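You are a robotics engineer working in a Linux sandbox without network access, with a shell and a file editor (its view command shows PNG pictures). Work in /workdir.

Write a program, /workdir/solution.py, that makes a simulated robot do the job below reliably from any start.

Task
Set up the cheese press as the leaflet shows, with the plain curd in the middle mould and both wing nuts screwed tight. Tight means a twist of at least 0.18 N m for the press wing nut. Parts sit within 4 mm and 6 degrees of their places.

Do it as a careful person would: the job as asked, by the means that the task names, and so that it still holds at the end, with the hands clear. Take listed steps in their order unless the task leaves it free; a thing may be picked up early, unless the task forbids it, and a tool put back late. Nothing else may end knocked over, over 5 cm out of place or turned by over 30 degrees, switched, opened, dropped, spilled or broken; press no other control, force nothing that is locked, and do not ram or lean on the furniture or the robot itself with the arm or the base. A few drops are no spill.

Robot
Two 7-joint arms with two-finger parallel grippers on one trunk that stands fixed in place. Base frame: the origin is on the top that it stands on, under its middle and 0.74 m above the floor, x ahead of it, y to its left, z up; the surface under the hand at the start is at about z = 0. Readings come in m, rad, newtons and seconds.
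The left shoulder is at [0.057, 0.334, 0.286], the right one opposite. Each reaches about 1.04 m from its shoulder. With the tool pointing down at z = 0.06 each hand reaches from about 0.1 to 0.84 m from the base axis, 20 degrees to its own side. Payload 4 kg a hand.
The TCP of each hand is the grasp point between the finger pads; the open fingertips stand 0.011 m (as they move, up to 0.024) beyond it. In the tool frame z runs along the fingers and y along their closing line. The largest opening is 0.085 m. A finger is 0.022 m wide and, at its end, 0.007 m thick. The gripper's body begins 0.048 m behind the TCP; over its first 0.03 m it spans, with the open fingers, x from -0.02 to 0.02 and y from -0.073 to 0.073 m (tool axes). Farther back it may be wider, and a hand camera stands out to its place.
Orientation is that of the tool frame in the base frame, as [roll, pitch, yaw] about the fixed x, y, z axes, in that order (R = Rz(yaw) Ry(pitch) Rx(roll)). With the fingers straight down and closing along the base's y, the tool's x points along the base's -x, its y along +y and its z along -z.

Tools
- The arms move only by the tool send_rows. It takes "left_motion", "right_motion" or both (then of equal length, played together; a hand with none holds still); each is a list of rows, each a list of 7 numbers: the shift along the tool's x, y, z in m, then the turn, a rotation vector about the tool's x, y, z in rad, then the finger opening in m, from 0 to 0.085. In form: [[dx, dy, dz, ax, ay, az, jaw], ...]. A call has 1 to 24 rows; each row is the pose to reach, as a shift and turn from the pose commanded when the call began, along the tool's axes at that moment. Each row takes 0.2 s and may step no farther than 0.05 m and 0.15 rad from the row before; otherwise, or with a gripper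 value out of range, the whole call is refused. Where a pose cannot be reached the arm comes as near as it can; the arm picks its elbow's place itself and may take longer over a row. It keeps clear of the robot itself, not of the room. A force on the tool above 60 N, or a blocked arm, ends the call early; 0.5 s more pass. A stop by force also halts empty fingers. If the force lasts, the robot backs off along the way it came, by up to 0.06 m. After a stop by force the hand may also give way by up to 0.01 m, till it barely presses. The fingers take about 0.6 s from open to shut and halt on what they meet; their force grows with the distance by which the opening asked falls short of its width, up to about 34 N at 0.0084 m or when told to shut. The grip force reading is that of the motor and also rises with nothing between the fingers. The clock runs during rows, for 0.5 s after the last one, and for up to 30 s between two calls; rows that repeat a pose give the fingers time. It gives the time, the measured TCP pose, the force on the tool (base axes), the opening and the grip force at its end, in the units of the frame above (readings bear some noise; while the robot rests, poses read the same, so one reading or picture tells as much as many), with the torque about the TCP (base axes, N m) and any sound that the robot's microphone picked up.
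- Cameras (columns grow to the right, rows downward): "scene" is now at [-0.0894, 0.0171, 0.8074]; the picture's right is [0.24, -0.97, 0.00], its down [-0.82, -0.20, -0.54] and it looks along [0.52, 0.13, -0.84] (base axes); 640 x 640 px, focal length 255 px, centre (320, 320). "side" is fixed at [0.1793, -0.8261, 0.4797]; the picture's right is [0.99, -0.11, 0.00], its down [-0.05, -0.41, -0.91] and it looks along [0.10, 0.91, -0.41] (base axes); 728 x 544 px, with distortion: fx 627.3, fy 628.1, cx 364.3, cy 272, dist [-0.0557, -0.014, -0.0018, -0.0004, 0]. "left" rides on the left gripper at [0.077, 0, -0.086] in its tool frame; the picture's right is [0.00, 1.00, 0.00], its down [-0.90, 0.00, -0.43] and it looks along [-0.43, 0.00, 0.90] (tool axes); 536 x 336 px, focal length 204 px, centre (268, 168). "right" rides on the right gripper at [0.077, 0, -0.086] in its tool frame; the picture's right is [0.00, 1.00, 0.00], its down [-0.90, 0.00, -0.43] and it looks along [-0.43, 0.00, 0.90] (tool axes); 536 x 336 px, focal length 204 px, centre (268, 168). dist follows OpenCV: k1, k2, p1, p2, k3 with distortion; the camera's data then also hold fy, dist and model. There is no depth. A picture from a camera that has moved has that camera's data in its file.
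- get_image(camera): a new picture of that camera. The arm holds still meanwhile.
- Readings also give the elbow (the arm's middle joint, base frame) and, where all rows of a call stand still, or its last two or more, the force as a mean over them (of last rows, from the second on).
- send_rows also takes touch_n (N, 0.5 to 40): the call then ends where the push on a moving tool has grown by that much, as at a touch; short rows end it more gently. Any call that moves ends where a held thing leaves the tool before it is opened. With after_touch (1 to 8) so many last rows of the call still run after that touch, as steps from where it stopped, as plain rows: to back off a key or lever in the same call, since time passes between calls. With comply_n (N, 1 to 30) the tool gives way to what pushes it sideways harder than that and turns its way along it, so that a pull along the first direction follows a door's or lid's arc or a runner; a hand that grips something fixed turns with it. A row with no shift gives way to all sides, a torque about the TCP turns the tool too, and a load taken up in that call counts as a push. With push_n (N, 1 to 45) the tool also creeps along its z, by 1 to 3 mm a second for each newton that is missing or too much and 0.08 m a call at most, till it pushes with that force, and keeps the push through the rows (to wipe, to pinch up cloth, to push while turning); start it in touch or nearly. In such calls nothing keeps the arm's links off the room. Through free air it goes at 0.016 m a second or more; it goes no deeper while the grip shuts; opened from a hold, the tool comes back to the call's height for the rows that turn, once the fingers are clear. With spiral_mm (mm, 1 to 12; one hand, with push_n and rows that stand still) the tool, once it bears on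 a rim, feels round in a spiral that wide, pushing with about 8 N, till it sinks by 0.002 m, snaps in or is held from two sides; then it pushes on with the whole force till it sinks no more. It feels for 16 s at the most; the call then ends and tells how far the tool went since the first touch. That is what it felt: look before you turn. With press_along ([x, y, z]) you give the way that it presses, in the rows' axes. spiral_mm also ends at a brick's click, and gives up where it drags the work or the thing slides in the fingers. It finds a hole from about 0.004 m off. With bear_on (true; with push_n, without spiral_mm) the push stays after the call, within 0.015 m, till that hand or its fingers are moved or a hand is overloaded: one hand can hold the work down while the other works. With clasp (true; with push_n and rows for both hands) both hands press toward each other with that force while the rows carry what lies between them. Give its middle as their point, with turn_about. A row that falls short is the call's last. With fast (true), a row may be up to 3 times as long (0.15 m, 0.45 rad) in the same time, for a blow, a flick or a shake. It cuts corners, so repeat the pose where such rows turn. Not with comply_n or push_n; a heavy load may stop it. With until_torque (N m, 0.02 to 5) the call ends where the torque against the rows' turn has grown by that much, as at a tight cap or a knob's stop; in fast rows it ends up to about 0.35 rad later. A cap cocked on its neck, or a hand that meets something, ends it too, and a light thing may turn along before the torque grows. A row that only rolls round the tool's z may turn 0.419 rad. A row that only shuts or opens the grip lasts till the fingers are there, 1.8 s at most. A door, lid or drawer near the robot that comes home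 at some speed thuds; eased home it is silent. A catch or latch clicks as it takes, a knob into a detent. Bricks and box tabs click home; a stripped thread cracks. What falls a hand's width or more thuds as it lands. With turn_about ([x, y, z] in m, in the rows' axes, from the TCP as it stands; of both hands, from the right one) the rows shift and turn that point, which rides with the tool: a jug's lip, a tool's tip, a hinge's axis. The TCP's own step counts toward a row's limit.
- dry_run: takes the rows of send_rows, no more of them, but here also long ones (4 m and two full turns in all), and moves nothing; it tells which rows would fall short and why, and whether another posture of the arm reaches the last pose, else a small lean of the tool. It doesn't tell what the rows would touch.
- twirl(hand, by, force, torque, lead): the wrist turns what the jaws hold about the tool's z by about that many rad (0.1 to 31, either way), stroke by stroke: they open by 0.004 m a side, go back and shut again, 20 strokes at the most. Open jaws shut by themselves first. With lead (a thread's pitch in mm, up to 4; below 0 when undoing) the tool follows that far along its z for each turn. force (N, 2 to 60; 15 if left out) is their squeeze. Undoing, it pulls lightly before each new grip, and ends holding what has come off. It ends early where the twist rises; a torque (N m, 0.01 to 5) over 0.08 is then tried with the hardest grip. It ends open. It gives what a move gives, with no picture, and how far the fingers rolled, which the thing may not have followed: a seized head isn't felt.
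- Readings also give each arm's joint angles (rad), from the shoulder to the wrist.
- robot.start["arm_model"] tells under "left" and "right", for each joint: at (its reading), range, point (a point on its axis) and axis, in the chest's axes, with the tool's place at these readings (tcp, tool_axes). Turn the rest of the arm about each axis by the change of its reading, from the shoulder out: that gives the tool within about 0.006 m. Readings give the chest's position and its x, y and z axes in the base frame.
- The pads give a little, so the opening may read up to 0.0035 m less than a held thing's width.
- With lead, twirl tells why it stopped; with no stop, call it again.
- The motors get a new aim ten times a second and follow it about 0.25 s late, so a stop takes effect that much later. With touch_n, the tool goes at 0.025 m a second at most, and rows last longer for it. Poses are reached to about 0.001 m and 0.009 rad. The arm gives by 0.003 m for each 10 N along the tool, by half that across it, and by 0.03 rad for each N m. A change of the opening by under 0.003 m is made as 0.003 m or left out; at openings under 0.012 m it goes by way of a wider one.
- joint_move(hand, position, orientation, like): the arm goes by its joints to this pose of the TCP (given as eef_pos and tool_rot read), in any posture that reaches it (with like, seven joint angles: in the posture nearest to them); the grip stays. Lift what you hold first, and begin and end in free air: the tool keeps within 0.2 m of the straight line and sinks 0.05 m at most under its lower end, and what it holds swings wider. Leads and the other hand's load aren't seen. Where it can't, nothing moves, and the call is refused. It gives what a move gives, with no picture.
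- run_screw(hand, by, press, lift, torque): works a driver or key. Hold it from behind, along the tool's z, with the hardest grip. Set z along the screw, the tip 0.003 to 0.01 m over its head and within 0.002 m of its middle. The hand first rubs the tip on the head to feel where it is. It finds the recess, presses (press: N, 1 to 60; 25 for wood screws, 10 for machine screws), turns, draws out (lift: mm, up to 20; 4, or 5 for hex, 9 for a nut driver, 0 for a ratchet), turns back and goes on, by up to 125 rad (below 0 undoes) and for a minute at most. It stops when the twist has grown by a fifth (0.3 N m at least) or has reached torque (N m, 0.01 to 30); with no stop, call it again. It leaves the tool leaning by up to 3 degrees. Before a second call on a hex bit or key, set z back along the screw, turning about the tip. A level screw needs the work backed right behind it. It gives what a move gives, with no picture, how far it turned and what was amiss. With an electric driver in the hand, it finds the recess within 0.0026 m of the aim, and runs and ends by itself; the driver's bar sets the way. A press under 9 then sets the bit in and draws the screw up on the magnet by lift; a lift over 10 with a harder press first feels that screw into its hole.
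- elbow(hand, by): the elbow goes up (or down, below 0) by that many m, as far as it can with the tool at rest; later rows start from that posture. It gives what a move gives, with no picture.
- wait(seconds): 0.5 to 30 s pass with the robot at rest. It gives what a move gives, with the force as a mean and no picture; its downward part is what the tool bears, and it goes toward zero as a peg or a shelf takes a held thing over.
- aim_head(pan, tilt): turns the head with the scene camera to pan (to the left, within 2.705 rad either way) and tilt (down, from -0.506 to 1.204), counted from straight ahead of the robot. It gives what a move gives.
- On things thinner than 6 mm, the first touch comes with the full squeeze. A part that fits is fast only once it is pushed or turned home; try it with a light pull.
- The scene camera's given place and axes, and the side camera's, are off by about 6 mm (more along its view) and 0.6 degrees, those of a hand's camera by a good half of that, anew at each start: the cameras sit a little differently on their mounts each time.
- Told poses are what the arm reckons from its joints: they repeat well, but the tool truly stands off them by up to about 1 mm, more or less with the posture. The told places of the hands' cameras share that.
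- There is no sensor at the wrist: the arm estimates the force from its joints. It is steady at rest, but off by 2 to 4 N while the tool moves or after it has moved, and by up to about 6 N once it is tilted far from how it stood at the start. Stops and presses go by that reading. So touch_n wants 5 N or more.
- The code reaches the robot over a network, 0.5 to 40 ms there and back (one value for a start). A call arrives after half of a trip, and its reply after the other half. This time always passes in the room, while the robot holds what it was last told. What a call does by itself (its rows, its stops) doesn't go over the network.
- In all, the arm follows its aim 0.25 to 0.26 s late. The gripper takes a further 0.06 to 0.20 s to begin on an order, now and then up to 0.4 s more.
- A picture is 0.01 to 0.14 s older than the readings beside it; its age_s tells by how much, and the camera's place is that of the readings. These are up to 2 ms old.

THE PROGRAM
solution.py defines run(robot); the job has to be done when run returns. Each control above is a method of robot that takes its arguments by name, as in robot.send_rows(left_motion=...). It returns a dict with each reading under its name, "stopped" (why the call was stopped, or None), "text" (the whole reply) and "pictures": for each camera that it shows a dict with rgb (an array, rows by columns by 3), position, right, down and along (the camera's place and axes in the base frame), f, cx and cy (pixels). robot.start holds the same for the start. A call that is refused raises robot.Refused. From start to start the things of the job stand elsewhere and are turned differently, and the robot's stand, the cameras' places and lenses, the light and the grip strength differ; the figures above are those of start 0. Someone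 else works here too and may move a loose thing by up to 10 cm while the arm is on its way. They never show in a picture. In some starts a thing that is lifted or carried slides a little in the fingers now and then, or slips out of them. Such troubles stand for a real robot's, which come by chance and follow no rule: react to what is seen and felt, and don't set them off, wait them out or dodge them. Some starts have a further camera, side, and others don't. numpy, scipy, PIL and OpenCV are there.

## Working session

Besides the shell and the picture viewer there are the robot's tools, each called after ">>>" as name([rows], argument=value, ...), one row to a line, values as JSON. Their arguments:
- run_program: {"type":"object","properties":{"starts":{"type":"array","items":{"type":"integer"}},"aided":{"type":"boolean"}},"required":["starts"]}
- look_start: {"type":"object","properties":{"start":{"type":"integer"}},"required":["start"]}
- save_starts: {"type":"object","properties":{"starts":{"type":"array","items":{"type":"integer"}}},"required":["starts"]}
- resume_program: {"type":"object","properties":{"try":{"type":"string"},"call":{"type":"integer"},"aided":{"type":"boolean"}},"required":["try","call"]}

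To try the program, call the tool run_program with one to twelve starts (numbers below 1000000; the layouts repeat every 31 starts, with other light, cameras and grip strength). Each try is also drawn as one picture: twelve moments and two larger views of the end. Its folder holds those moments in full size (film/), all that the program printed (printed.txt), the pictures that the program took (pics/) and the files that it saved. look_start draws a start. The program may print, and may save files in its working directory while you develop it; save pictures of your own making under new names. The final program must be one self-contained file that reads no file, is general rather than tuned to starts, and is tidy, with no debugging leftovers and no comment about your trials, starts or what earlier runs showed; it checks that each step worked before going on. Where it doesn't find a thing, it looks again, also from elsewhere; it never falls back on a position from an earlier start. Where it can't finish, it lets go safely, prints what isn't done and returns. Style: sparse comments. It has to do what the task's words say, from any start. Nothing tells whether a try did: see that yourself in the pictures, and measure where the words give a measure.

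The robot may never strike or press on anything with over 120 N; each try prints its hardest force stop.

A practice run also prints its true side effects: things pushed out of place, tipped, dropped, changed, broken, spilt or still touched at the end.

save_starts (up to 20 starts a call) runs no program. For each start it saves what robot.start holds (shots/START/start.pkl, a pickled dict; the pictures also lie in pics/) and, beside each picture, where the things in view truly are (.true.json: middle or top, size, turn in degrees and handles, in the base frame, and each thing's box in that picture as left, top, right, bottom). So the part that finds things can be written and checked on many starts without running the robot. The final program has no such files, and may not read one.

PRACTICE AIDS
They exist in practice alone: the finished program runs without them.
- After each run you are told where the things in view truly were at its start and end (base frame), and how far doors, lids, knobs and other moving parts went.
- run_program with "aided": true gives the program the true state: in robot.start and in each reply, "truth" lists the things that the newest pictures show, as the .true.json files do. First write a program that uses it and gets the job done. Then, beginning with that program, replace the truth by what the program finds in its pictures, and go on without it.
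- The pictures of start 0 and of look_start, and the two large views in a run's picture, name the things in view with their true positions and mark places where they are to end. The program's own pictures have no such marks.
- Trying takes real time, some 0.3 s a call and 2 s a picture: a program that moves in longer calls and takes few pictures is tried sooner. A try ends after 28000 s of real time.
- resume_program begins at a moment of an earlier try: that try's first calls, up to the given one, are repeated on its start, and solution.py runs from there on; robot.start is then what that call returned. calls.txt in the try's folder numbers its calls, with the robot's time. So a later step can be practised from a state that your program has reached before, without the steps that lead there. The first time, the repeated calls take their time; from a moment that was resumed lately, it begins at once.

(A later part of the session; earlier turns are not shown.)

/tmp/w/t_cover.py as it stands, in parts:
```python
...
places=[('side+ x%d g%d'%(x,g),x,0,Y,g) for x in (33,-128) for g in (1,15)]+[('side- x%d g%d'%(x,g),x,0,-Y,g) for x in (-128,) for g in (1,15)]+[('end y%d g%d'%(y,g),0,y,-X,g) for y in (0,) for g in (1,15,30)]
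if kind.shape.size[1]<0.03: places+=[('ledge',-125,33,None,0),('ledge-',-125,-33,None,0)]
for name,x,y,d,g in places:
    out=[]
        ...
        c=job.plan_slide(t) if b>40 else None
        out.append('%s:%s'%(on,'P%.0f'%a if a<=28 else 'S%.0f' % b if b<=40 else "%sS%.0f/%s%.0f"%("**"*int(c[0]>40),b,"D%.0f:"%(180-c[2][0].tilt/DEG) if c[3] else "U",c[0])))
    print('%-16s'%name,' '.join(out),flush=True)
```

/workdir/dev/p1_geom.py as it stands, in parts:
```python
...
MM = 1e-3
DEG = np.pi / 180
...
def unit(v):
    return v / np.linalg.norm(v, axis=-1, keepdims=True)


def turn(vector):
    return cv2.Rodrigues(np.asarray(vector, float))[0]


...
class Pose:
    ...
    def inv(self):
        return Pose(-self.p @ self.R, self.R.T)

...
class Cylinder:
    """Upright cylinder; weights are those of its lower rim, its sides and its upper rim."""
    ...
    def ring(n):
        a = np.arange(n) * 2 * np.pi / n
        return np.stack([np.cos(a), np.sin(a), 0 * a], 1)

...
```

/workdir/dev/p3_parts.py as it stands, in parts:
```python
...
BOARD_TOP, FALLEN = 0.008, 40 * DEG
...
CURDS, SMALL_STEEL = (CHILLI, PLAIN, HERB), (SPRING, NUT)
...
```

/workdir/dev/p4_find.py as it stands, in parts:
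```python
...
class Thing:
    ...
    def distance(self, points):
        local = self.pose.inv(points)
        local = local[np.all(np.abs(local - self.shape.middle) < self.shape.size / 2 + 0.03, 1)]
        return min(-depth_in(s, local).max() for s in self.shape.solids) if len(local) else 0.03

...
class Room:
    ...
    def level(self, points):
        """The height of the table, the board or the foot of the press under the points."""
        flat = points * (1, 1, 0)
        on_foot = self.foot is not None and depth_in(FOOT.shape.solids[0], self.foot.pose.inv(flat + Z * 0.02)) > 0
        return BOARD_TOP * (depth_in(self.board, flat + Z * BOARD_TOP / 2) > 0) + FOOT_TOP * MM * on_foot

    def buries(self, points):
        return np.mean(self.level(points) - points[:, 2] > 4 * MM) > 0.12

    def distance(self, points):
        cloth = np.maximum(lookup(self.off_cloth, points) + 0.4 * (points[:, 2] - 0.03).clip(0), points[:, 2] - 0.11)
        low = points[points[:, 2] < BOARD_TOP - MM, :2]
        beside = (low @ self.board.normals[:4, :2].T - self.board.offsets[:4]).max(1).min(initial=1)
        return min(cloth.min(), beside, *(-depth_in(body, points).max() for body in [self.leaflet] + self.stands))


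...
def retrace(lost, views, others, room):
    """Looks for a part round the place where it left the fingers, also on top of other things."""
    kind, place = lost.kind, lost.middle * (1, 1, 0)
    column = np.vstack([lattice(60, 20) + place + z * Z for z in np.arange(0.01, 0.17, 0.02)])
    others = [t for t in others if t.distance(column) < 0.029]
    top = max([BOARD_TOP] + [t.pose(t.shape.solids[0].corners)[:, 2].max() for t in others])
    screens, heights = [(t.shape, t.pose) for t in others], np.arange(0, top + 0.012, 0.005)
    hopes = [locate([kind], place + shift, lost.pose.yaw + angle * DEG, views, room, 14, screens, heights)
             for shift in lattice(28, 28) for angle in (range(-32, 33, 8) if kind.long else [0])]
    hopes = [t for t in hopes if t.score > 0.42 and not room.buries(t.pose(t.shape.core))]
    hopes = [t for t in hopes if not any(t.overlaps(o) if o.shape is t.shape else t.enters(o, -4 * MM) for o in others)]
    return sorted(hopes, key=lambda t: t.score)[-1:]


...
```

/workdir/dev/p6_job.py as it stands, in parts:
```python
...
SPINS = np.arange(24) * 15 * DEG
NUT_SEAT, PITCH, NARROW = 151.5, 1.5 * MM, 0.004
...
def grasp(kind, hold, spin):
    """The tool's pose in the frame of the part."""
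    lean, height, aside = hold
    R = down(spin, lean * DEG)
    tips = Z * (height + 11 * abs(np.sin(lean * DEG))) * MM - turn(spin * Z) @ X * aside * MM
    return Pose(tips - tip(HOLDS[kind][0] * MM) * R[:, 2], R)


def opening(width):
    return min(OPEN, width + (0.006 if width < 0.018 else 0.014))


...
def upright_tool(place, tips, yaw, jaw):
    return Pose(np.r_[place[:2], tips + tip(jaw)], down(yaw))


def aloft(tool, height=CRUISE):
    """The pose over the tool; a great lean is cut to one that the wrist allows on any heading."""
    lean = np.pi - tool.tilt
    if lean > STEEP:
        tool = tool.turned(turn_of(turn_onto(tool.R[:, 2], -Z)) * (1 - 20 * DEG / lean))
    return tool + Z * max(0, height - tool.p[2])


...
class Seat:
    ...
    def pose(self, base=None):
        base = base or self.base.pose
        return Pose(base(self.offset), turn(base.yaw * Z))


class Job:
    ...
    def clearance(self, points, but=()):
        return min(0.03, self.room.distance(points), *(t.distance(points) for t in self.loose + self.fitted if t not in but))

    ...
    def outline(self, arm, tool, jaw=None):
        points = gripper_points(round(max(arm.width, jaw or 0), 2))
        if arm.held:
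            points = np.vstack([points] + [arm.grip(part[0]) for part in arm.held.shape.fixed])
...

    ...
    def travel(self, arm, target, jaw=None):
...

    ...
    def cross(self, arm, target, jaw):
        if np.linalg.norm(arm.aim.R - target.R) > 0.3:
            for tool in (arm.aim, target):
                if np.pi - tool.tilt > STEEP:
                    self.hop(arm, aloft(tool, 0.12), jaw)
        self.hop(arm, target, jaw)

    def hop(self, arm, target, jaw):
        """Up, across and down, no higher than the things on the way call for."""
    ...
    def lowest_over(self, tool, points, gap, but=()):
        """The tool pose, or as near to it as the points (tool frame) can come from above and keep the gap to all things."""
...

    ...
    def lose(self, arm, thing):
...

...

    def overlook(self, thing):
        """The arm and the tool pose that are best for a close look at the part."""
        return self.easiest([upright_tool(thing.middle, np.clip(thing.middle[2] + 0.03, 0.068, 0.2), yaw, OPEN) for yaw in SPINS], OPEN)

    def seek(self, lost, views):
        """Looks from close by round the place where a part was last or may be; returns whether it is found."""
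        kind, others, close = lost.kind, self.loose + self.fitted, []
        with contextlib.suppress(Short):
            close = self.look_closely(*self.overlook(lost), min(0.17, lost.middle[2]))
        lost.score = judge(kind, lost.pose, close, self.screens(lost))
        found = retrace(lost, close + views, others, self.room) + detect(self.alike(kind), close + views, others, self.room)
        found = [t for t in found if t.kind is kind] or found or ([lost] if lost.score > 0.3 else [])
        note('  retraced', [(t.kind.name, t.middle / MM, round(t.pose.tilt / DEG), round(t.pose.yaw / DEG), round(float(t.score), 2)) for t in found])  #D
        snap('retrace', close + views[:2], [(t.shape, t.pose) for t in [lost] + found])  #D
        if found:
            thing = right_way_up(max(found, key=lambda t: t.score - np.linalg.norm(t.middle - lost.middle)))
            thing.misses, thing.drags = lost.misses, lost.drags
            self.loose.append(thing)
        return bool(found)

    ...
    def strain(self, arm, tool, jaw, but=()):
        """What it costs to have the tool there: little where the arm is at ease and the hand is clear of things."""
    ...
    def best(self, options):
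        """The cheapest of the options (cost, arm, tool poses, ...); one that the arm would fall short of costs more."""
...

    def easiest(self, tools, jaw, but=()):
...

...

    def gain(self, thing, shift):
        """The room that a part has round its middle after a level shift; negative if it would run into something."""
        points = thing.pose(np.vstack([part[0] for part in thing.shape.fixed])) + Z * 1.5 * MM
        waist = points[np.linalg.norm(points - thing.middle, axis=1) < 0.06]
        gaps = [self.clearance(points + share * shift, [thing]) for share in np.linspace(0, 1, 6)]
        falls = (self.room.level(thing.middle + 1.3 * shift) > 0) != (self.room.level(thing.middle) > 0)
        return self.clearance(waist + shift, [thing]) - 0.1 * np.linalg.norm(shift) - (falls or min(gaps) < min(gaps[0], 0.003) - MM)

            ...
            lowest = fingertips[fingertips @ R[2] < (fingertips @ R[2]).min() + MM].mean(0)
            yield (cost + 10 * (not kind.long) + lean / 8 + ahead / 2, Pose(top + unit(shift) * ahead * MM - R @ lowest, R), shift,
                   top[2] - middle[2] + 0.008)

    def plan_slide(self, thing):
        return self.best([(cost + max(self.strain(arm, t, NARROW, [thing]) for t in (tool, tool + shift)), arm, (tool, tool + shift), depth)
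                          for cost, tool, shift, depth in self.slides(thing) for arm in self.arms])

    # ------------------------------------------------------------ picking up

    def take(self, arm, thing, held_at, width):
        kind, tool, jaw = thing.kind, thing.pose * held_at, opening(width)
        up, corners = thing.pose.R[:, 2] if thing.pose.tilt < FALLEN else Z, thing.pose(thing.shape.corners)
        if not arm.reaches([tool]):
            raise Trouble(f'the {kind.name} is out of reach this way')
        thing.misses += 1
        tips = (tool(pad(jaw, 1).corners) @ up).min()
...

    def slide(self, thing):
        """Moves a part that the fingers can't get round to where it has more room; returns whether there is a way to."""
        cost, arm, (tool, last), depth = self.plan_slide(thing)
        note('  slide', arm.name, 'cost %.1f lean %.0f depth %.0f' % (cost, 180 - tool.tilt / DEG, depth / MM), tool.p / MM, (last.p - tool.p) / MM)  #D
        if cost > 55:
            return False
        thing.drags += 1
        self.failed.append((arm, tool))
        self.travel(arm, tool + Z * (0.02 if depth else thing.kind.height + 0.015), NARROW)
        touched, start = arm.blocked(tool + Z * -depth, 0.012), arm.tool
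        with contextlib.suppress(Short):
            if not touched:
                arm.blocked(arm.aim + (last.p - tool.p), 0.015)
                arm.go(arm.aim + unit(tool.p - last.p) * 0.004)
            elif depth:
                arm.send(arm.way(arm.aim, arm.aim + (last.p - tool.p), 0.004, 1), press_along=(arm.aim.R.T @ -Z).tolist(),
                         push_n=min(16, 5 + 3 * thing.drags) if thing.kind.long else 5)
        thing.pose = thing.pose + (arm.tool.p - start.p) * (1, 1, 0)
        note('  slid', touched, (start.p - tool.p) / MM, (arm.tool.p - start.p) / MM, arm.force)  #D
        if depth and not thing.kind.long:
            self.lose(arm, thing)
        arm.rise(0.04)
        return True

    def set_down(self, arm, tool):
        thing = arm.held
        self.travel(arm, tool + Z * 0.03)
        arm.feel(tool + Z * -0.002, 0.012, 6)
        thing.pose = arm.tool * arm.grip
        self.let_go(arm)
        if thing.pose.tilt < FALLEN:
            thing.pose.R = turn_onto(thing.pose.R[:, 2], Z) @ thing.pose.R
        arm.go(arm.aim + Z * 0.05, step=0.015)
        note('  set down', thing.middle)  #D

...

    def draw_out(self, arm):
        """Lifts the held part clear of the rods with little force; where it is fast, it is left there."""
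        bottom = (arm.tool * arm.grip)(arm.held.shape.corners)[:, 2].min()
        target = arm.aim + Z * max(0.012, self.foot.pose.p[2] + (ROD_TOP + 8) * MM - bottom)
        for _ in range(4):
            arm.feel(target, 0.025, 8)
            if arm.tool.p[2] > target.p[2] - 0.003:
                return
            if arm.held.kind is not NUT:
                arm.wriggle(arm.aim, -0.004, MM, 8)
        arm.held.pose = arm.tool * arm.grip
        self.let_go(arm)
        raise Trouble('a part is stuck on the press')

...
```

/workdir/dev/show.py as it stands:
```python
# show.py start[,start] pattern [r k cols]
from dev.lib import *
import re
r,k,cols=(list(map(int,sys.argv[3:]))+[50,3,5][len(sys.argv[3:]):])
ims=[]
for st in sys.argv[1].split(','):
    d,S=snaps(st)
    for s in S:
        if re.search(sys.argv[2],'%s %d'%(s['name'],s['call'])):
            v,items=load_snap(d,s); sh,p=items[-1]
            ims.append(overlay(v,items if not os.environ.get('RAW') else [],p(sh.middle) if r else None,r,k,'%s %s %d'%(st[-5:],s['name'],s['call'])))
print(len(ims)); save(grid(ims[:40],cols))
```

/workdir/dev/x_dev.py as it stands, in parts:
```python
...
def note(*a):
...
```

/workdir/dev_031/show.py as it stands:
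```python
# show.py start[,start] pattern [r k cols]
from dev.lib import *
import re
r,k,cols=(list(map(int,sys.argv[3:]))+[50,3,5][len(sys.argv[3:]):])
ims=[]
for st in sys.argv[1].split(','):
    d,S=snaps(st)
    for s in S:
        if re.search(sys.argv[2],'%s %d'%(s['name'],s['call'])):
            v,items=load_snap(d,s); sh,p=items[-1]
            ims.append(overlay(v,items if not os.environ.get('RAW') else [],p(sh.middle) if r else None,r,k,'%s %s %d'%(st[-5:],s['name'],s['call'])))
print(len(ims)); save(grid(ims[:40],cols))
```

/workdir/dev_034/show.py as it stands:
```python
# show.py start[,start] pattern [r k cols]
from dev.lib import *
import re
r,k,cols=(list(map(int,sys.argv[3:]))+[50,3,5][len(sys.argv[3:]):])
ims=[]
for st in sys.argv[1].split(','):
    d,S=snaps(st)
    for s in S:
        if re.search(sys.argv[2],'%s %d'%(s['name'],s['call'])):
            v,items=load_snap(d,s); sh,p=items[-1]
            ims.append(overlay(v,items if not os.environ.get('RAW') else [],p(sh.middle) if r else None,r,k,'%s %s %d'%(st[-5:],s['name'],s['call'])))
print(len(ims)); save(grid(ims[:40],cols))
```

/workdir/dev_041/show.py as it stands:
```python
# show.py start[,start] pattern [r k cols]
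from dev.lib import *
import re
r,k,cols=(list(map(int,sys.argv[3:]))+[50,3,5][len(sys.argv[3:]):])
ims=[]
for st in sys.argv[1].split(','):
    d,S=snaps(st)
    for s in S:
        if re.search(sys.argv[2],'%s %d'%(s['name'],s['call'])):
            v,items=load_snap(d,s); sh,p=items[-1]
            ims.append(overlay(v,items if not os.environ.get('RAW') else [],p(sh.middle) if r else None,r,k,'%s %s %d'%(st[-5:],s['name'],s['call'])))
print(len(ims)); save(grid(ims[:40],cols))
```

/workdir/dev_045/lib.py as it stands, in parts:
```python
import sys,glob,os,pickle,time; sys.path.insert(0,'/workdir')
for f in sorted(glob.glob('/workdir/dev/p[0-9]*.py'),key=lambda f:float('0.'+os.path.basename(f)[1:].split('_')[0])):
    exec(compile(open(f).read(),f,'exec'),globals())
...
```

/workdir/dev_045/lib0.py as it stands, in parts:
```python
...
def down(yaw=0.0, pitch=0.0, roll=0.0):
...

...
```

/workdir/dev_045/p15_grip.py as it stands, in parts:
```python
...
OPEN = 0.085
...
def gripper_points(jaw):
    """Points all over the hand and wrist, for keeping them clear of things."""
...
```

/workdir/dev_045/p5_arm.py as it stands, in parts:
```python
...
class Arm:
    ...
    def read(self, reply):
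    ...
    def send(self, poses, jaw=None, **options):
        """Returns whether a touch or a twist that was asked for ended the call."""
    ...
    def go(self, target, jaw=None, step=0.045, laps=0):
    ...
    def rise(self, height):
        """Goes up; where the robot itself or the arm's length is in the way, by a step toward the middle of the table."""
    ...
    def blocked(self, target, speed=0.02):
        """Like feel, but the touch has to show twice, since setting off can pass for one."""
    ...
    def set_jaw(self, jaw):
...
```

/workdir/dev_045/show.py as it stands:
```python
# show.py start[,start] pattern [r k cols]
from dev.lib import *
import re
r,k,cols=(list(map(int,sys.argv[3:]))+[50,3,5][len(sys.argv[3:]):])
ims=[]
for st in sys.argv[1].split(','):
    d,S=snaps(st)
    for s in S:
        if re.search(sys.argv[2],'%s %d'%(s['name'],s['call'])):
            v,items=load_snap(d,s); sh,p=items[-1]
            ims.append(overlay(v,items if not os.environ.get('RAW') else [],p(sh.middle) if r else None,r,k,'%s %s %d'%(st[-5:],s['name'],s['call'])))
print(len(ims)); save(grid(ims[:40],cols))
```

>>> resume_program(try="045_start3037", call=1037)

```text
start 3037: the program ran to its end; ended at 2243 s after 428 calls; force stops 0; side effects: none; picture: runs/049_start3037/film.png
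truly, at the start (base frame, m): cheese press foot middle [0.38, 0.0, 0.088], turned -90.0 degrees; whey pan middle [0.495, 0.275, 0.014], turned -90.0 degrees; draining plate middle [0.384, 0.302, 0.016], turned 93.0 degrees; cheese mould middle [0.495, -0.21, 0.03], turned -90.0 degrees; chilli curd middle [0.415, -0.295, 0.021], turned -90.0 degrees; cheese follower middle [0.365, -0.221, 0.024], turned 111.0 degrees; cheese mould middle [0.495, -0.295, 0.03], turned -90.0 degrees; plain curd middle [0.424, -0.387, 0.021], turned -176.0 degrees; cheese follower middle [0.335, -0.295, 0.024], turned -90.0 degrees; cheese mould middle [0.508, -0.391, 0.03], turned 22.0 degrees; herb curd middle [0.469, -0.14, 0.021], turned -168.0 degrees; cheese follower middle [0.335, -0.38, 0.024], turned -90.0 degrees; wooden press bar middle [0.312, 0.27, 0.025], turned -90.0 degrees; red press bar middle [0.252, 0.27, 0.022], turned -90.0 degrees; press spring middle [0.169, -0.079, 0.012], turned 44.0 degrees; brass press washer middle [0.255, -0.196, 0.017], turned -90.0 degrees
truly, at the end (base frame, m): cheese press foot middle [0.38, 0.0, 0.088], turned -90.0 degrees; whey pan middle [0.379, -0.001, 0.038], turned -90.0 degrees; draining plate middle [0.379, 0.0, 0.044], turned 90.0 degrees; cheese mould middle [0.378, 0.066, 0.069], turned -60.0 degrees; cheese follower middle [0.379, 0.065, 0.094], turned 111.0 degrees; cheese mould middle [0.38, -0.001, 0.069], turned -53.0 degrees; cheese follower middle [0.38, 0.0, 0.094], turned -60.0 degrees; cheese mould middle [0.379, -0.067, 0.069], turned 71.0 degrees; cheese follower middle [0.38, -0.067, 0.094], turned -75.0 degrees; wooden press bar middle [0.38, 0.0, 0.117], turned -90.0 degrees; red press bar middle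 [0.38, 0.0, 0.152], turned -90.0 degrees; press spring middle [0.38, 0.127, 0.136], turned 77.0 degrees; brass press washer middle [0.38, 0.128, 0.158], turned -60.0 degrees; press spring middle [0.38, -0.127, 0.136], turned 56.0 degrees; brass press washer middle [0.381, -0.128, 0.158], turned -75.0 degrees; press wing nut middle [0.38, 0.128, 0.175], turned 20.0 degrees
CAPPED
```

```bash
cd /workdir; grep -v "steady\|  dry\|there \|  foot\|in hand" runs/049_start3037/log.txt | cut -c1-175 | sed 's/array//g; s/wing nut/nut/g; s/  */ /g' | head -90
```

```text
1037 == nut [-128. 0. 151.5]
1039 plan left cost 2.3 lean 0 [ 0.26 -0.1 0.03] [ 0.79 1.75 0.71 -1.98]
1045 seen nut 0.60 moved [1.15 0.18 1.08] z 9.0 tilt 0.1
1052 touched short [ 0.76 -0.06 7.75]
1052 TROUBLE the fingers met something beside the nut [(0.0211, 0.2), (0.0853, 0.2)]
1060 plan right cost 10.6 lean 0 [ 0.26 -0.1 0.03] [0.6 2.32 0.41 1.88]
1061 shift cost 4.6 ('right', ([ 0., -0., 10.]), '0', ([ 0.38, -0.25, 0.04]), '0')
1067 seen nut 0.40 moved [-0.25 0.01 -0.67] z 7.4 tilt 0.0
1068 shift cost 4.6 ('right', ([-0., 0., 10.]), '0', ([ 0.38, -0.25, 0.04]), '0')
1076 grip 38.7 [-0.44 -0.55 0.55] F 35.7 jaw 30.0
1083 set down [ 0.38 -0.25 0.02]
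1084 plan right cost 2.5 lean 0 [ 0.38 -0.25 0.03] [ 0.63 2.23 0.45 -0.55]
1090 seen nut 0.65 moved [-0.13 -0.86 0.24] z 8.4 tilt 0.0
1097 grip 15.5 [0.53 0.29 0.09] F 31.9 jaw 6.0
1099 ######## lay end cost 4 [ 379.32 -167.13 31.99]
1111 TROUBLE the right hand met something on its way down [(0.0853, 0.0), (0.0853, 0.5)]
1137 retraced []
1163 stock [('wing nu', 380, -161, 17, 0, 0.44)]
1163 plan right cost 91.6 lean 0 [ 0.38 -0.16 0.03] [0.66 2.14 0.5 2.02]
1164 shift cost 42.5 ('right', ([ 0., 2., 11.]), '35', ([ 0.38, -0.26, 0.04]), '35')
1177 seen nut 0.40 moved [-0.4 0.45 -0.78] z 7.1 tilt 0.0
1180 shift cost 42.8 ('right', ([-0., 2., 11.]), '35', ([ 0.38, -0.26, 0.04]), '35')
1182 slide right cost 23.1 lean 40 depth 17 [ 379.66 -176.44 49.92] [ 0. -25. 0.]
1189 slid True [ 0.14 -0.76 -8.82] [ 0.3 -23.7 -6.2] [-0.7 0.5 -1. ]
1209 retraced []
1235 stock [('wing nu', 380, -159, 16, 0, 0.35)]
1235 plan right cost 94.0 lean 0 [ 0.38 -0.16 0.03] [0.66 2.13 0.5 1.99]
1239 shift cost 49.1 ('left', ([ 0., 1., 10.]), '15', ([ 0.38, -0.25, 0.04]), '15')
1251 seen nut 0.39 moved [-0.41 0.18 0.3 ] z 7.3 tilt 0.0
1255 shift cost 47.7 ('left', ([-0., 1., 10.]), '15', ([ 0.38, -0.25, 0.04]), '15')
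1257 slide right cost 28.6 lean 40 depth 17 [ 380.29 -168.8 51.39] [-31.82 -31.82 0. ]
1266 short [ -0.08 0.62 -13.5 ] [-0.15 -0.09 -0.08] [ 0.35 -0.2 0.05] [-0.36 0.93 -0.5 1.91 -0.14 0.87 -0.73]
1266 slid True [ 0.31 -0.4 -4.39] [-31.9 -31.2 -13.5] [ 1. -1.3 6.4]
1286 retraced [('nut', ([ 371.86, -173.59, 15.9 ]), 91, -37, 0.53), ('nut', ([ 371.84, -173.59, 15.92]), 91, -37, 0.53)]
1286 shift cost 90.9 ('left', ([-2., -7., 14.]), '0', ([ 0.37, -0.34, 0.03]), '68')
1295 seen nut 0.54 moved [-0.06 -0.24 0.43] z 16.7 tilt 92.1
1295 shift cost 91.2 ('left', ([-2., -7., 14.]), '0', ([ 0.37, -0.34, 0.03]), '68')
1296 slide right cost 18.5 lean 40 depth 15 [ 381.64 -172.02 47.46] [ -9.57 -23.1 0. ]
1304 slid True [ 0.96 -0.18 -3.06] [-12.1 -21.9 1.6] [-1.6 2.5 5.2]
1323 retraced []
1349 stock [('wing nu', 375, -175, 16, 93, 0.43)]
1349 shift cost 134.3 ('left', ([-1., -5., 14.]), '0', ([ 0.37, -0.25, 0.03]), '68')
1356 seen nut 0.29 moved [-0.68 -0.88 1.4 ] z 16.5 tilt 82.7
1387 stock [('wing nu', 375, -175, 17, 93, 0.43)]
1389 shift cost 54.5 ('left', ([-1., -5., 13.]), '15', ([ 0.37, -0.34, 0.03]), '55')
1398 seen nut 0.35 moved [-0.12 0.65 -2.53] z 15.6 tilt 96.4
1398 shift cost 95.6 ('left', ([ 1., -6., 15.]), '0', ([ 0.37, -0.25, 0.03]), '68')
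1399 slide right cost 18.7 lean 40 depth 16 [ 376.16 -179.94 48.96] [ -9.57 -23.1 0. ]
1405 slid True [ 0.04 -0.16 -0.56] [ -9.1 -22.9 -7.4] [-1.9 -0.5 -0.7]
1429 retraced []
1457 stock [('wing nu', 378, -178, 16, 93, 0.43)]
1457 shift cost 92.6 ('left', ([ 2., -7., 14.]), '0', ([ 0.46, -0.21, 0.03]), '68')
1464 seen nut 0.19 moved [-0.53 0.51 -0.42] z 16.3 tilt 91.7
1464 shift cost 90.6 ('left', ([ 1., -6., 14.]), '0', ([ 0.46, -0.21, 0.03]), '68')
1464 CAPPED
1464 end t 2243.3
```

```bash
cd /workdir; ./py dev/show.py 049_start3037 'see wing nut (1177|1295|1356|1464)|retrace (1137|1209)' 0 1 4; sed -n '/^11[01][0-9] /p' runs/049_start3037/calls.txt | head -14 | tr '\n' ';'
```

```text
16
1100 1477.8 s send_rows;1101 1479.8 s send_rows;1102 1481.4 s send_rows;1103 1482.3 s send_rows;1104 1484.1 s send_rows;1105 1485.7 s send_rows;1106 1486.8 s send_rows;1107 1487.5 s send_rows;1108 1489.2 s send_rows;1109 1491.0 s send_rows;1110 1492.6 s send_rows;1111 1493.9 s send_rows;1112 1494.9 s wait;1113 1495.9 s wait;
```

View /workdir/pics/a.png

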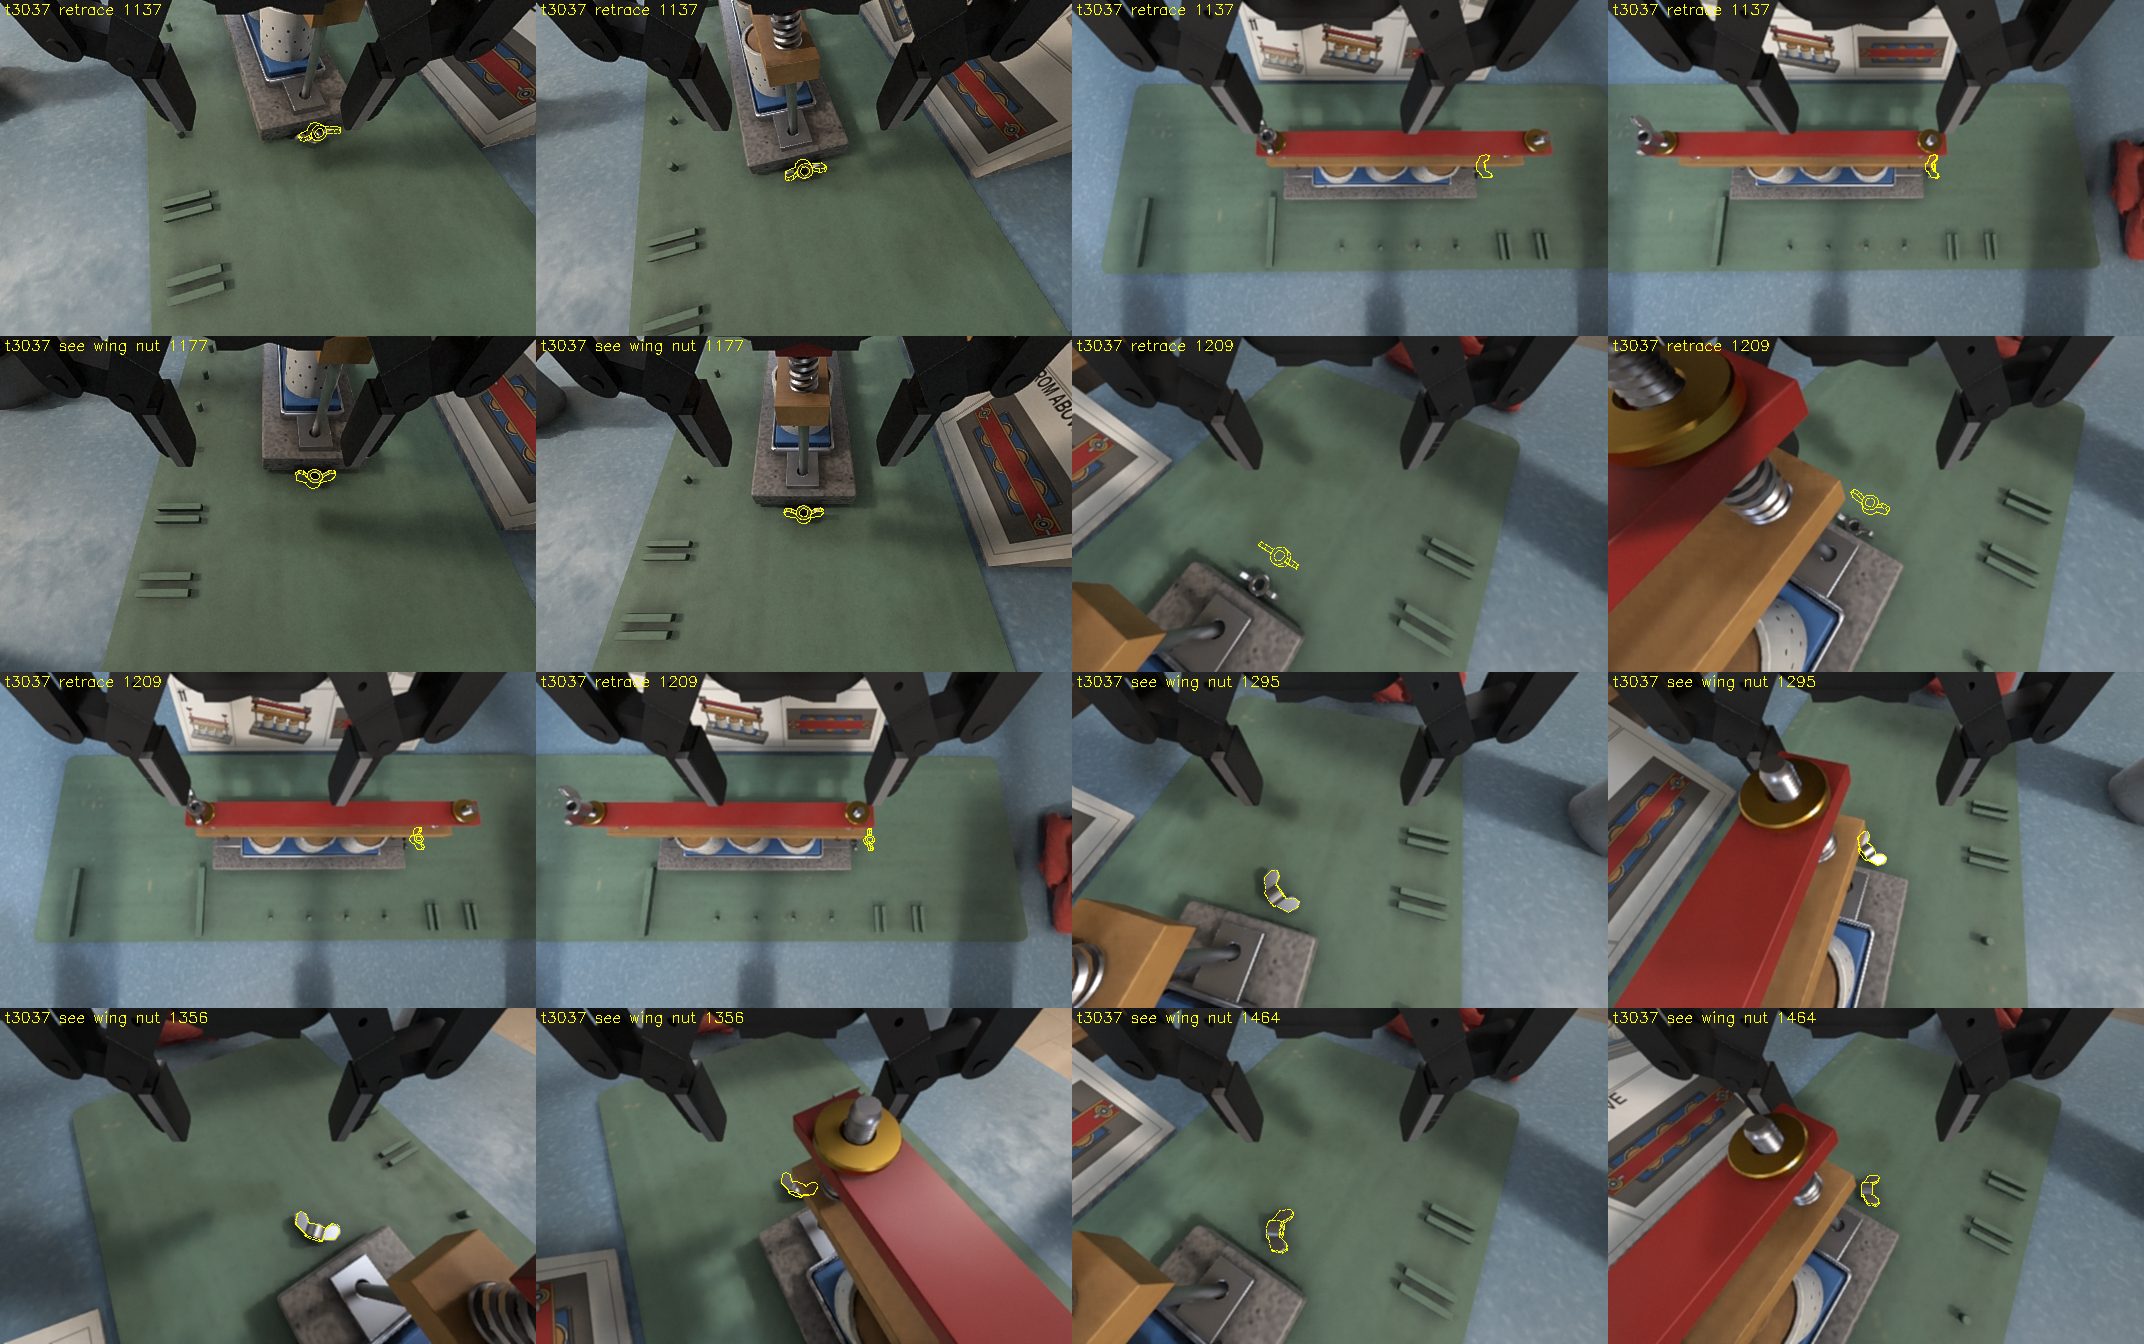

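```bash
cd /workdir; cat > /tmp/w/e49.py <<'EOF'
from dev.ed import ed
f='p6_job.py'
s=open('/workdir/dev/'+f).read()
def between(a,b):
    i=s.index(a); return s[i:s.index(b,i)]
ed(f,between("    def gain(self","    # ------------------------------------------------------------ picking up"),'''    def hindrance(self, thing, shift):
        """The cost of a level shift: low if it leaves room round the part and over it, high if the part would run into something."""
        points = thing.pose(np.vstack([part[0] for part in thing.shape.fixed])) + Z * 1.5 * MM
        waist = points[np.linalg.norm(points - thing.middle, axis=1) < 0.06]
        over = thing.middle + np.vstack([Cylinder.ring(8) * r + Z * z for r in (0.015, 0.04) for z in (0.08, 0.1, 0.125)])
        gaps = [self.clearance(points + share * shift, [thing]) for share in np.linspace(0, 1, 6)]
        falls = (self.room.level(thing.middle + 1.3 * shift) > 0) != (self.room.level(thing.middle) > 0)
        if falls or min(gaps) < min(gaps[0], 0.003) - MM:
            return 99
        return sum(300 * (0.03 - self.clearance(p + shift, [thing])) for p in (waist, over)) + 60 * np.linalg.norm(shift)

    def slides(self, thing):
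        """Cost, tool pose, opening and level shift for each way to drag a long part, or to push or pinch a small one."""
        kind, middle, corners, out = thing.kind, thing.middle, thing.pose(thing.shape.corners), self.outward(thing.middle)
        for way in Cylinder.ring(16) @ self.foot.pose.R.T:
            cost, length = min((self.hindrance(thing, way * length), length) for length in (0.025, 0.045, 0.07))
            heading = np.arctan2(way[1], way[0])
            if cost < 99 and kind.long:
                for yaw in SPINS[::3]:
                    yield cost, upright_tool(middle, middle[2] + kind.height / 2, yaw, NARROW), NARROW, way * length
            if cost == 99 or kind.long:
                continue
            for pinch, spin, lean, aside in itertools.product(range(1 + (kind in SMALL_STEEL)), (0, np.pi), (0, 25, 40), (0, 0.005)):
                R = turn(lean * DEG * np.cross(Z, way if pinch else out)) @ down(heading + spin)
                across = (corners - middle) @ R[:, 1]
                jaw = round(opening(np.ptp(across)), 3) if pinch else NARROW
                hand = gripper_points(jaw) @ R.T
                lowest = hand[hand[:, 2] < hand[:, 2].min() + MM].mean(0)
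                if pinch:
                    place = middle + R[:, 1] * (across.max() + across.min()) / 2 + way * (aside + lean / 8 * MM)
                else:
                    front = (hand[hand[:, 2] < lowest[2] + np.ptp(corners[:, 2])] - lowest) @ way
                    place = middle + out * aside - way * (((middle - corners) @ way).max() + front.max() + 0.003)
                floor = max(self.room.level(middle), min(BOARD_TOP, self.room.level(place + 0.018 * Cylinder.ring(12)).max()))
                tool = Pose(np.r_[place[:2], floor + 1.2 * MM] - lowest, R)
                yield cost + 3 * pinch + lean / 10 + aside / 0.003, tool, jaw, way * length

    def plan_slide(self, thing):
        return self.best([(np.inf, None, (None, None), 0)]
                         + [(cost + max(self.strain(arm, t, jaw, [thing]) for t in (tool, tool + shift)), arm, (tool, tool + shift), jaw)
                            for cost, tool, jaw, shift in self.slides(thing) for arm in self.arms])

''')
ed(f,between("    def slide(self, thing","    def set_down("),'''    def slide(self, thing):
        """Moves a part that can't be taken where it lies to where it has more room; returns whether there is a way to."""
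        cost, arm, (tool, last), jaw = self.plan_slide(thing)
        if arm: note('  slide', arm.name, 'cost %.1f lean %.0f jaw %.0f' % (cost, 180 - tool.tilt / DEG, jaw / MM), tool.p / MM, (last.p - tool.p) / MM)  #D
        if cost > 50:
            return False
        kind, shift, thing.drags = thing.kind, last.p - tool.p, thing.drags + 1
        self.failed.append((arm, tool))
        self.travel(arm, tool + Z * (kind.height + 0.015), jaw)
        touched, start = arm.blocked(tool + Z * -0.016 * kind.long, 0.012), arm.tool
        with contextlib.suppress(Short, Slip):
            if kind.long and touched:
                arm.send(arm.way(arm.aim, arm.aim + shift, 0.004, 1), push_n=min(16, 5 + 3 * thing.drags))
            elif not kind.long and start.p[2] < tool.p[2] + 0.004:
                arm.grasp(NARROW)
                arm.go(arm.aim + Z * MM * (touched or jaw > NARROW))
                arm.blocked(arm.aim + shift, 0.015)
        thing.pose = thing.pose + (arm.tool.p - start.p) * (1, 1, 0)
        note('  slid', touched, (start.p - tool.p) / MM, (arm.tool.p - start.p) / MM, arm.force, 'w %.1f' % (arm.width / MM))  #D
        if thing.middle[2] > 0.03:
            self.lose(arm, thing)
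        arm.set_jaw(jaw)
        arm.go(arm.aim + Z * 0.003 + unit(shift) * -0.002)
        arm.rise(0.04)
        return True

''')
ed(f,'''    def draw_out(self, arm):''','''    def outward(self, point):
        """The way straight off the side or the end of the press that is nearest to the point."""
        x, y, _ = self.foot.pose.inv(point)
        return self.foot.pose.R @ (np.copysign(1, x) * X if abs(x) - abs(y) > 0.1 else np.copysign(1, y) * Y)

    def draw_out(self, arm):''')
ed(f,between("    def overlook(self","    def seek("),'''    def overlook(self, thing):
        """The arm and the tool pose for a close look at the part; near the press, with the camera on the open side."""
        tools = [upright_tool(thing.middle, np.clip(thing.middle[2] + 0.03, 0.068, 0.2), yaw, OPEN) for yaw in SPINS]
        if self.foot.distance(thing.middle * (1, 1, 0) + Z * 0.02 + Cylinder.ring(8) * 0.04) < 0.029:
            tools = [tool + Z * (0.2 - tool.p[2]) for tool in tools if tool.R[:, 0] @ self.outward(thing.middle) > 0.8]
        arm, tool = self.easiest(tools, OPEN)
        return arm, tool

''')
ed(f,"        arm, tool = self.easiest(tools, OPEN)\n        return arm, tool\n","        return self.easiest(tools, OPEN)\n")
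ed(f,"self.hop(arm, aloft(tool, 0.12), jaw)","self.hop(arm, self.lowest_over(aloft(tool, 0.12), self.outline(arm, Pose(), jaw), 0.01, [arm.held]), jaw)")
ed('p4_find.py','''    hopes = [t for t in hopes if t.score > 0.42 and not room.buries(t.pose(t.shape.core))]
''','''    for thing in hopes:  # the edges of the steel pan can pass for a small steel part
        thing.score += 0.12 * (kind in SMALL_STEEL and room.level(thing.middle) < 2 * BOARD_TOP)
    hopes = [t for t in hopes if t.score > 0.42 and not room.buries(t.pose(t.shape.core))]
''')
EOF
./py /tmp/w/e49.py; python - <<'EOF'
s=open('/tmp/w/t_cover.py').read()
s=s.replace('"D%.0f:"%(180-c[2][0].tilt/DEG) if c[3] else "U"','("G" if c[3]>NARROW else "U")+"%.0f:"%(180-c[2][0].tilt/DEG) if c[1] else "none"')
s=s.replace("for name,x,y,d,g in places:","if len(sys.argv)>2: places=[places[int(k)] for k in sys.argv[2].split(',')]; ors=ors[::2]\nfor name,x,y,d,g in places:")
open('/tmp/w/t_cover.py','w').write(s)
EOF
(time timeout 400 ./py /tmp/w/t_cover.py 045_start3037/state1037.pkl 0,6,7,9) 2>&1 | tail -16 &
(timeout 200 ./py /tmp/w/t_cover.py 045_start3037/state961.pkl 6,9,10; timeout 200 ./py /tmp/w/t_cover.py 045_start3037/state836.pkl 0,6,9) > /tmp/w/o2.txt 2>&1; wait; cat /tmp/w/o2.txt
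```

```text
side+ x33 g1     up0:S48/G0:15 up90:P3 ly45:Sinf/G0:8 ly135:Sinf/G0:10 ly270:Sinf/G0:8 kn90:Sinf/G0:8 kn270:Sinf/G0:8
end y0 g1        up0:S3 up90:S48/G40:22 ly45:Sinf/G40:13 ly135:Sinf/G40:13 ly270:S137/G40:20 kn90:Sinf/G40:21 kn270:Sinf/G40:17
end y0 g15       up0:S3 up90:S6 ly45:S57/G40:11 ly135:S57/G40:11 ly270:S141/G40:11 kn90:S37 kn270:Sinf/G40:11
ledge            up0:S10 up90:S4 ly45:S91/U40:35 ly135:**Sinf/G25:52 ly270:S141/G25:19 kn90:**Sinf/G25:53 kn270:**Sinf/G25:53

real	2m54.744s
user	2m52.046s
sys	0m0.104s
end y0 g1        up:S48/U40:25
ledge            up:**S48/U40:51
ledge-           up:**S47/U0:55
side+ x33 g1     up:S45/G0:14 ly90/45:Sinf/G0:10
end y0 g1        up:S47/G40:21 ly90/45:Sinf/G40:15
ledge            up:P9 ly90/45:**S60/G25:52
```

```bash
cd /workdir; cat > /tmp/w/e50.py <<'EOF'
from dev.ed import ed
f='p6_job.py'
ed(f,"        if cost > 50:\n            return False\n","        if cost > 56:\n            return False\n")
ed(f,'''        thing.pose = thing.pose + (arm.tool.p - start.p) * (1, 1, 0)
        note('  slid',''','''        if self.room.level(thing.middle) > 2 * BOARD_TOP:
            self.lose(arm, thing)
        thing.pose = thing.pose + (arm.tool.p - start.p) * (1, 1, 0)
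        note('  slid',''')
ed(f,'''        if thing.middle[2] > 0.03:
            self.lose(arm, thing)
''','')
EOF
./py /tmp/w/e50.py; sed -i "s/FALLS = .*/FALLS = {NUT: [('end', 0), ('side', -1), ('ledge', 1), ('end', 1)]}/" dev/x_fall.py; R=045_start3037/state1037.pkl ./mk dev/x_dev.py dev/x_fall.py
```

```text
2127 solution.py
```

>>> resume_program(try="045_start3037", call=1037)

```text
start 3037: the program ran to its end; ended at 2135 s after 462 calls; force stops 0; side effects: press nut0 is still touched; picture: runs/050_start3037/film.png
truly, at the start (base frame, m): cheese press foot middle [0.38, 0.0, 0.088], turned -90.0 degrees; whey pan middle [0.495, 0.275, 0.014], turned -90.0 degrees; draining plate middle [0.384, 0.302, 0.016], turned 93.0 degrees; cheese mould middle [0.495, -0.21, 0.03], turned -90.0 degrees; chilli curd middle [0.415, -0.295, 0.021], turned -90.0 degrees; cheese follower middle [0.365, -0.221, 0.024], turned 111.0 degrees; cheese mould middle [0.495, -0.295, 0.03], turned -90.0 degrees; plain curd middle [0.424, -0.387, 0.021], turned -176.0 degrees; cheese follower middle [0.335, -0.295, 0.024], turned -90.0 degrees; cheese mould middle [0.508, -0.391, 0.03], turned 22.0 degrees; herb curd middle [0.469, -0.14, 0.021], turned -168.0 degrees; cheese follower middle [0.335, -0.38, 0.024], turned -90.0 degrees; wooden press bar middle [0.312, 0.27, 0.025], turned -90.0 degrees; red press bar middle [0.252, 0.27, 0.022], turned -90.0 degrees; press spring middle [0.169, -0.079, 0.012], turned 44.0 degrees; brass press washer middle [0.255, -0.196, 0.017], turned -90.0 degrees
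truly, at the end (base frame, m): cheese press foot middle [0.38, 0.0, 0.088], turned -90.0 degrees; whey pan middle [0.379, -0.001, 0.037], turned -90.0 degrees; draining plate middle [0.379, -0.001, 0.043], turned 90.0 degrees; cheese mould middle [0.378, 0.065, 0.069], turned -60.0 degrees; cheese follower middle [0.378, 0.065, 0.093], turned 111.0 degrees; cheese mould middle [0.38, -0.001, 0.069], turned -53.0 degrees; cheese follower middle [0.38, -0.001, 0.093], turned -60.0 degrees; cheese mould middle [0.38, -0.067, 0.069], turned 71.0 degrees; cheese follower middle [0.38, -0.067, 0.093], turned -75.0 degrees; wooden press bar middle [0.38, 0.0, 0.116], turned -90.0 degrees; red press bar middle [0.38, 0.001, 0.151], turned -90.0 degrees; press spring middle [0.38, 0.127, 0.136], turned 77.0 degrees; brass press washer middle [0.381, 0.128, 0.158], turned -60.0 degrees; press spring middle [0.38, -0.128, 0.135], turned 56.0 degrees; brass press washer middle [0.38, -0.129, 0.157], turned -75.0 degrees; press wing nut middle [0.38, 0.128, 0.168], turned -79.0 degrees
CAPPED
```

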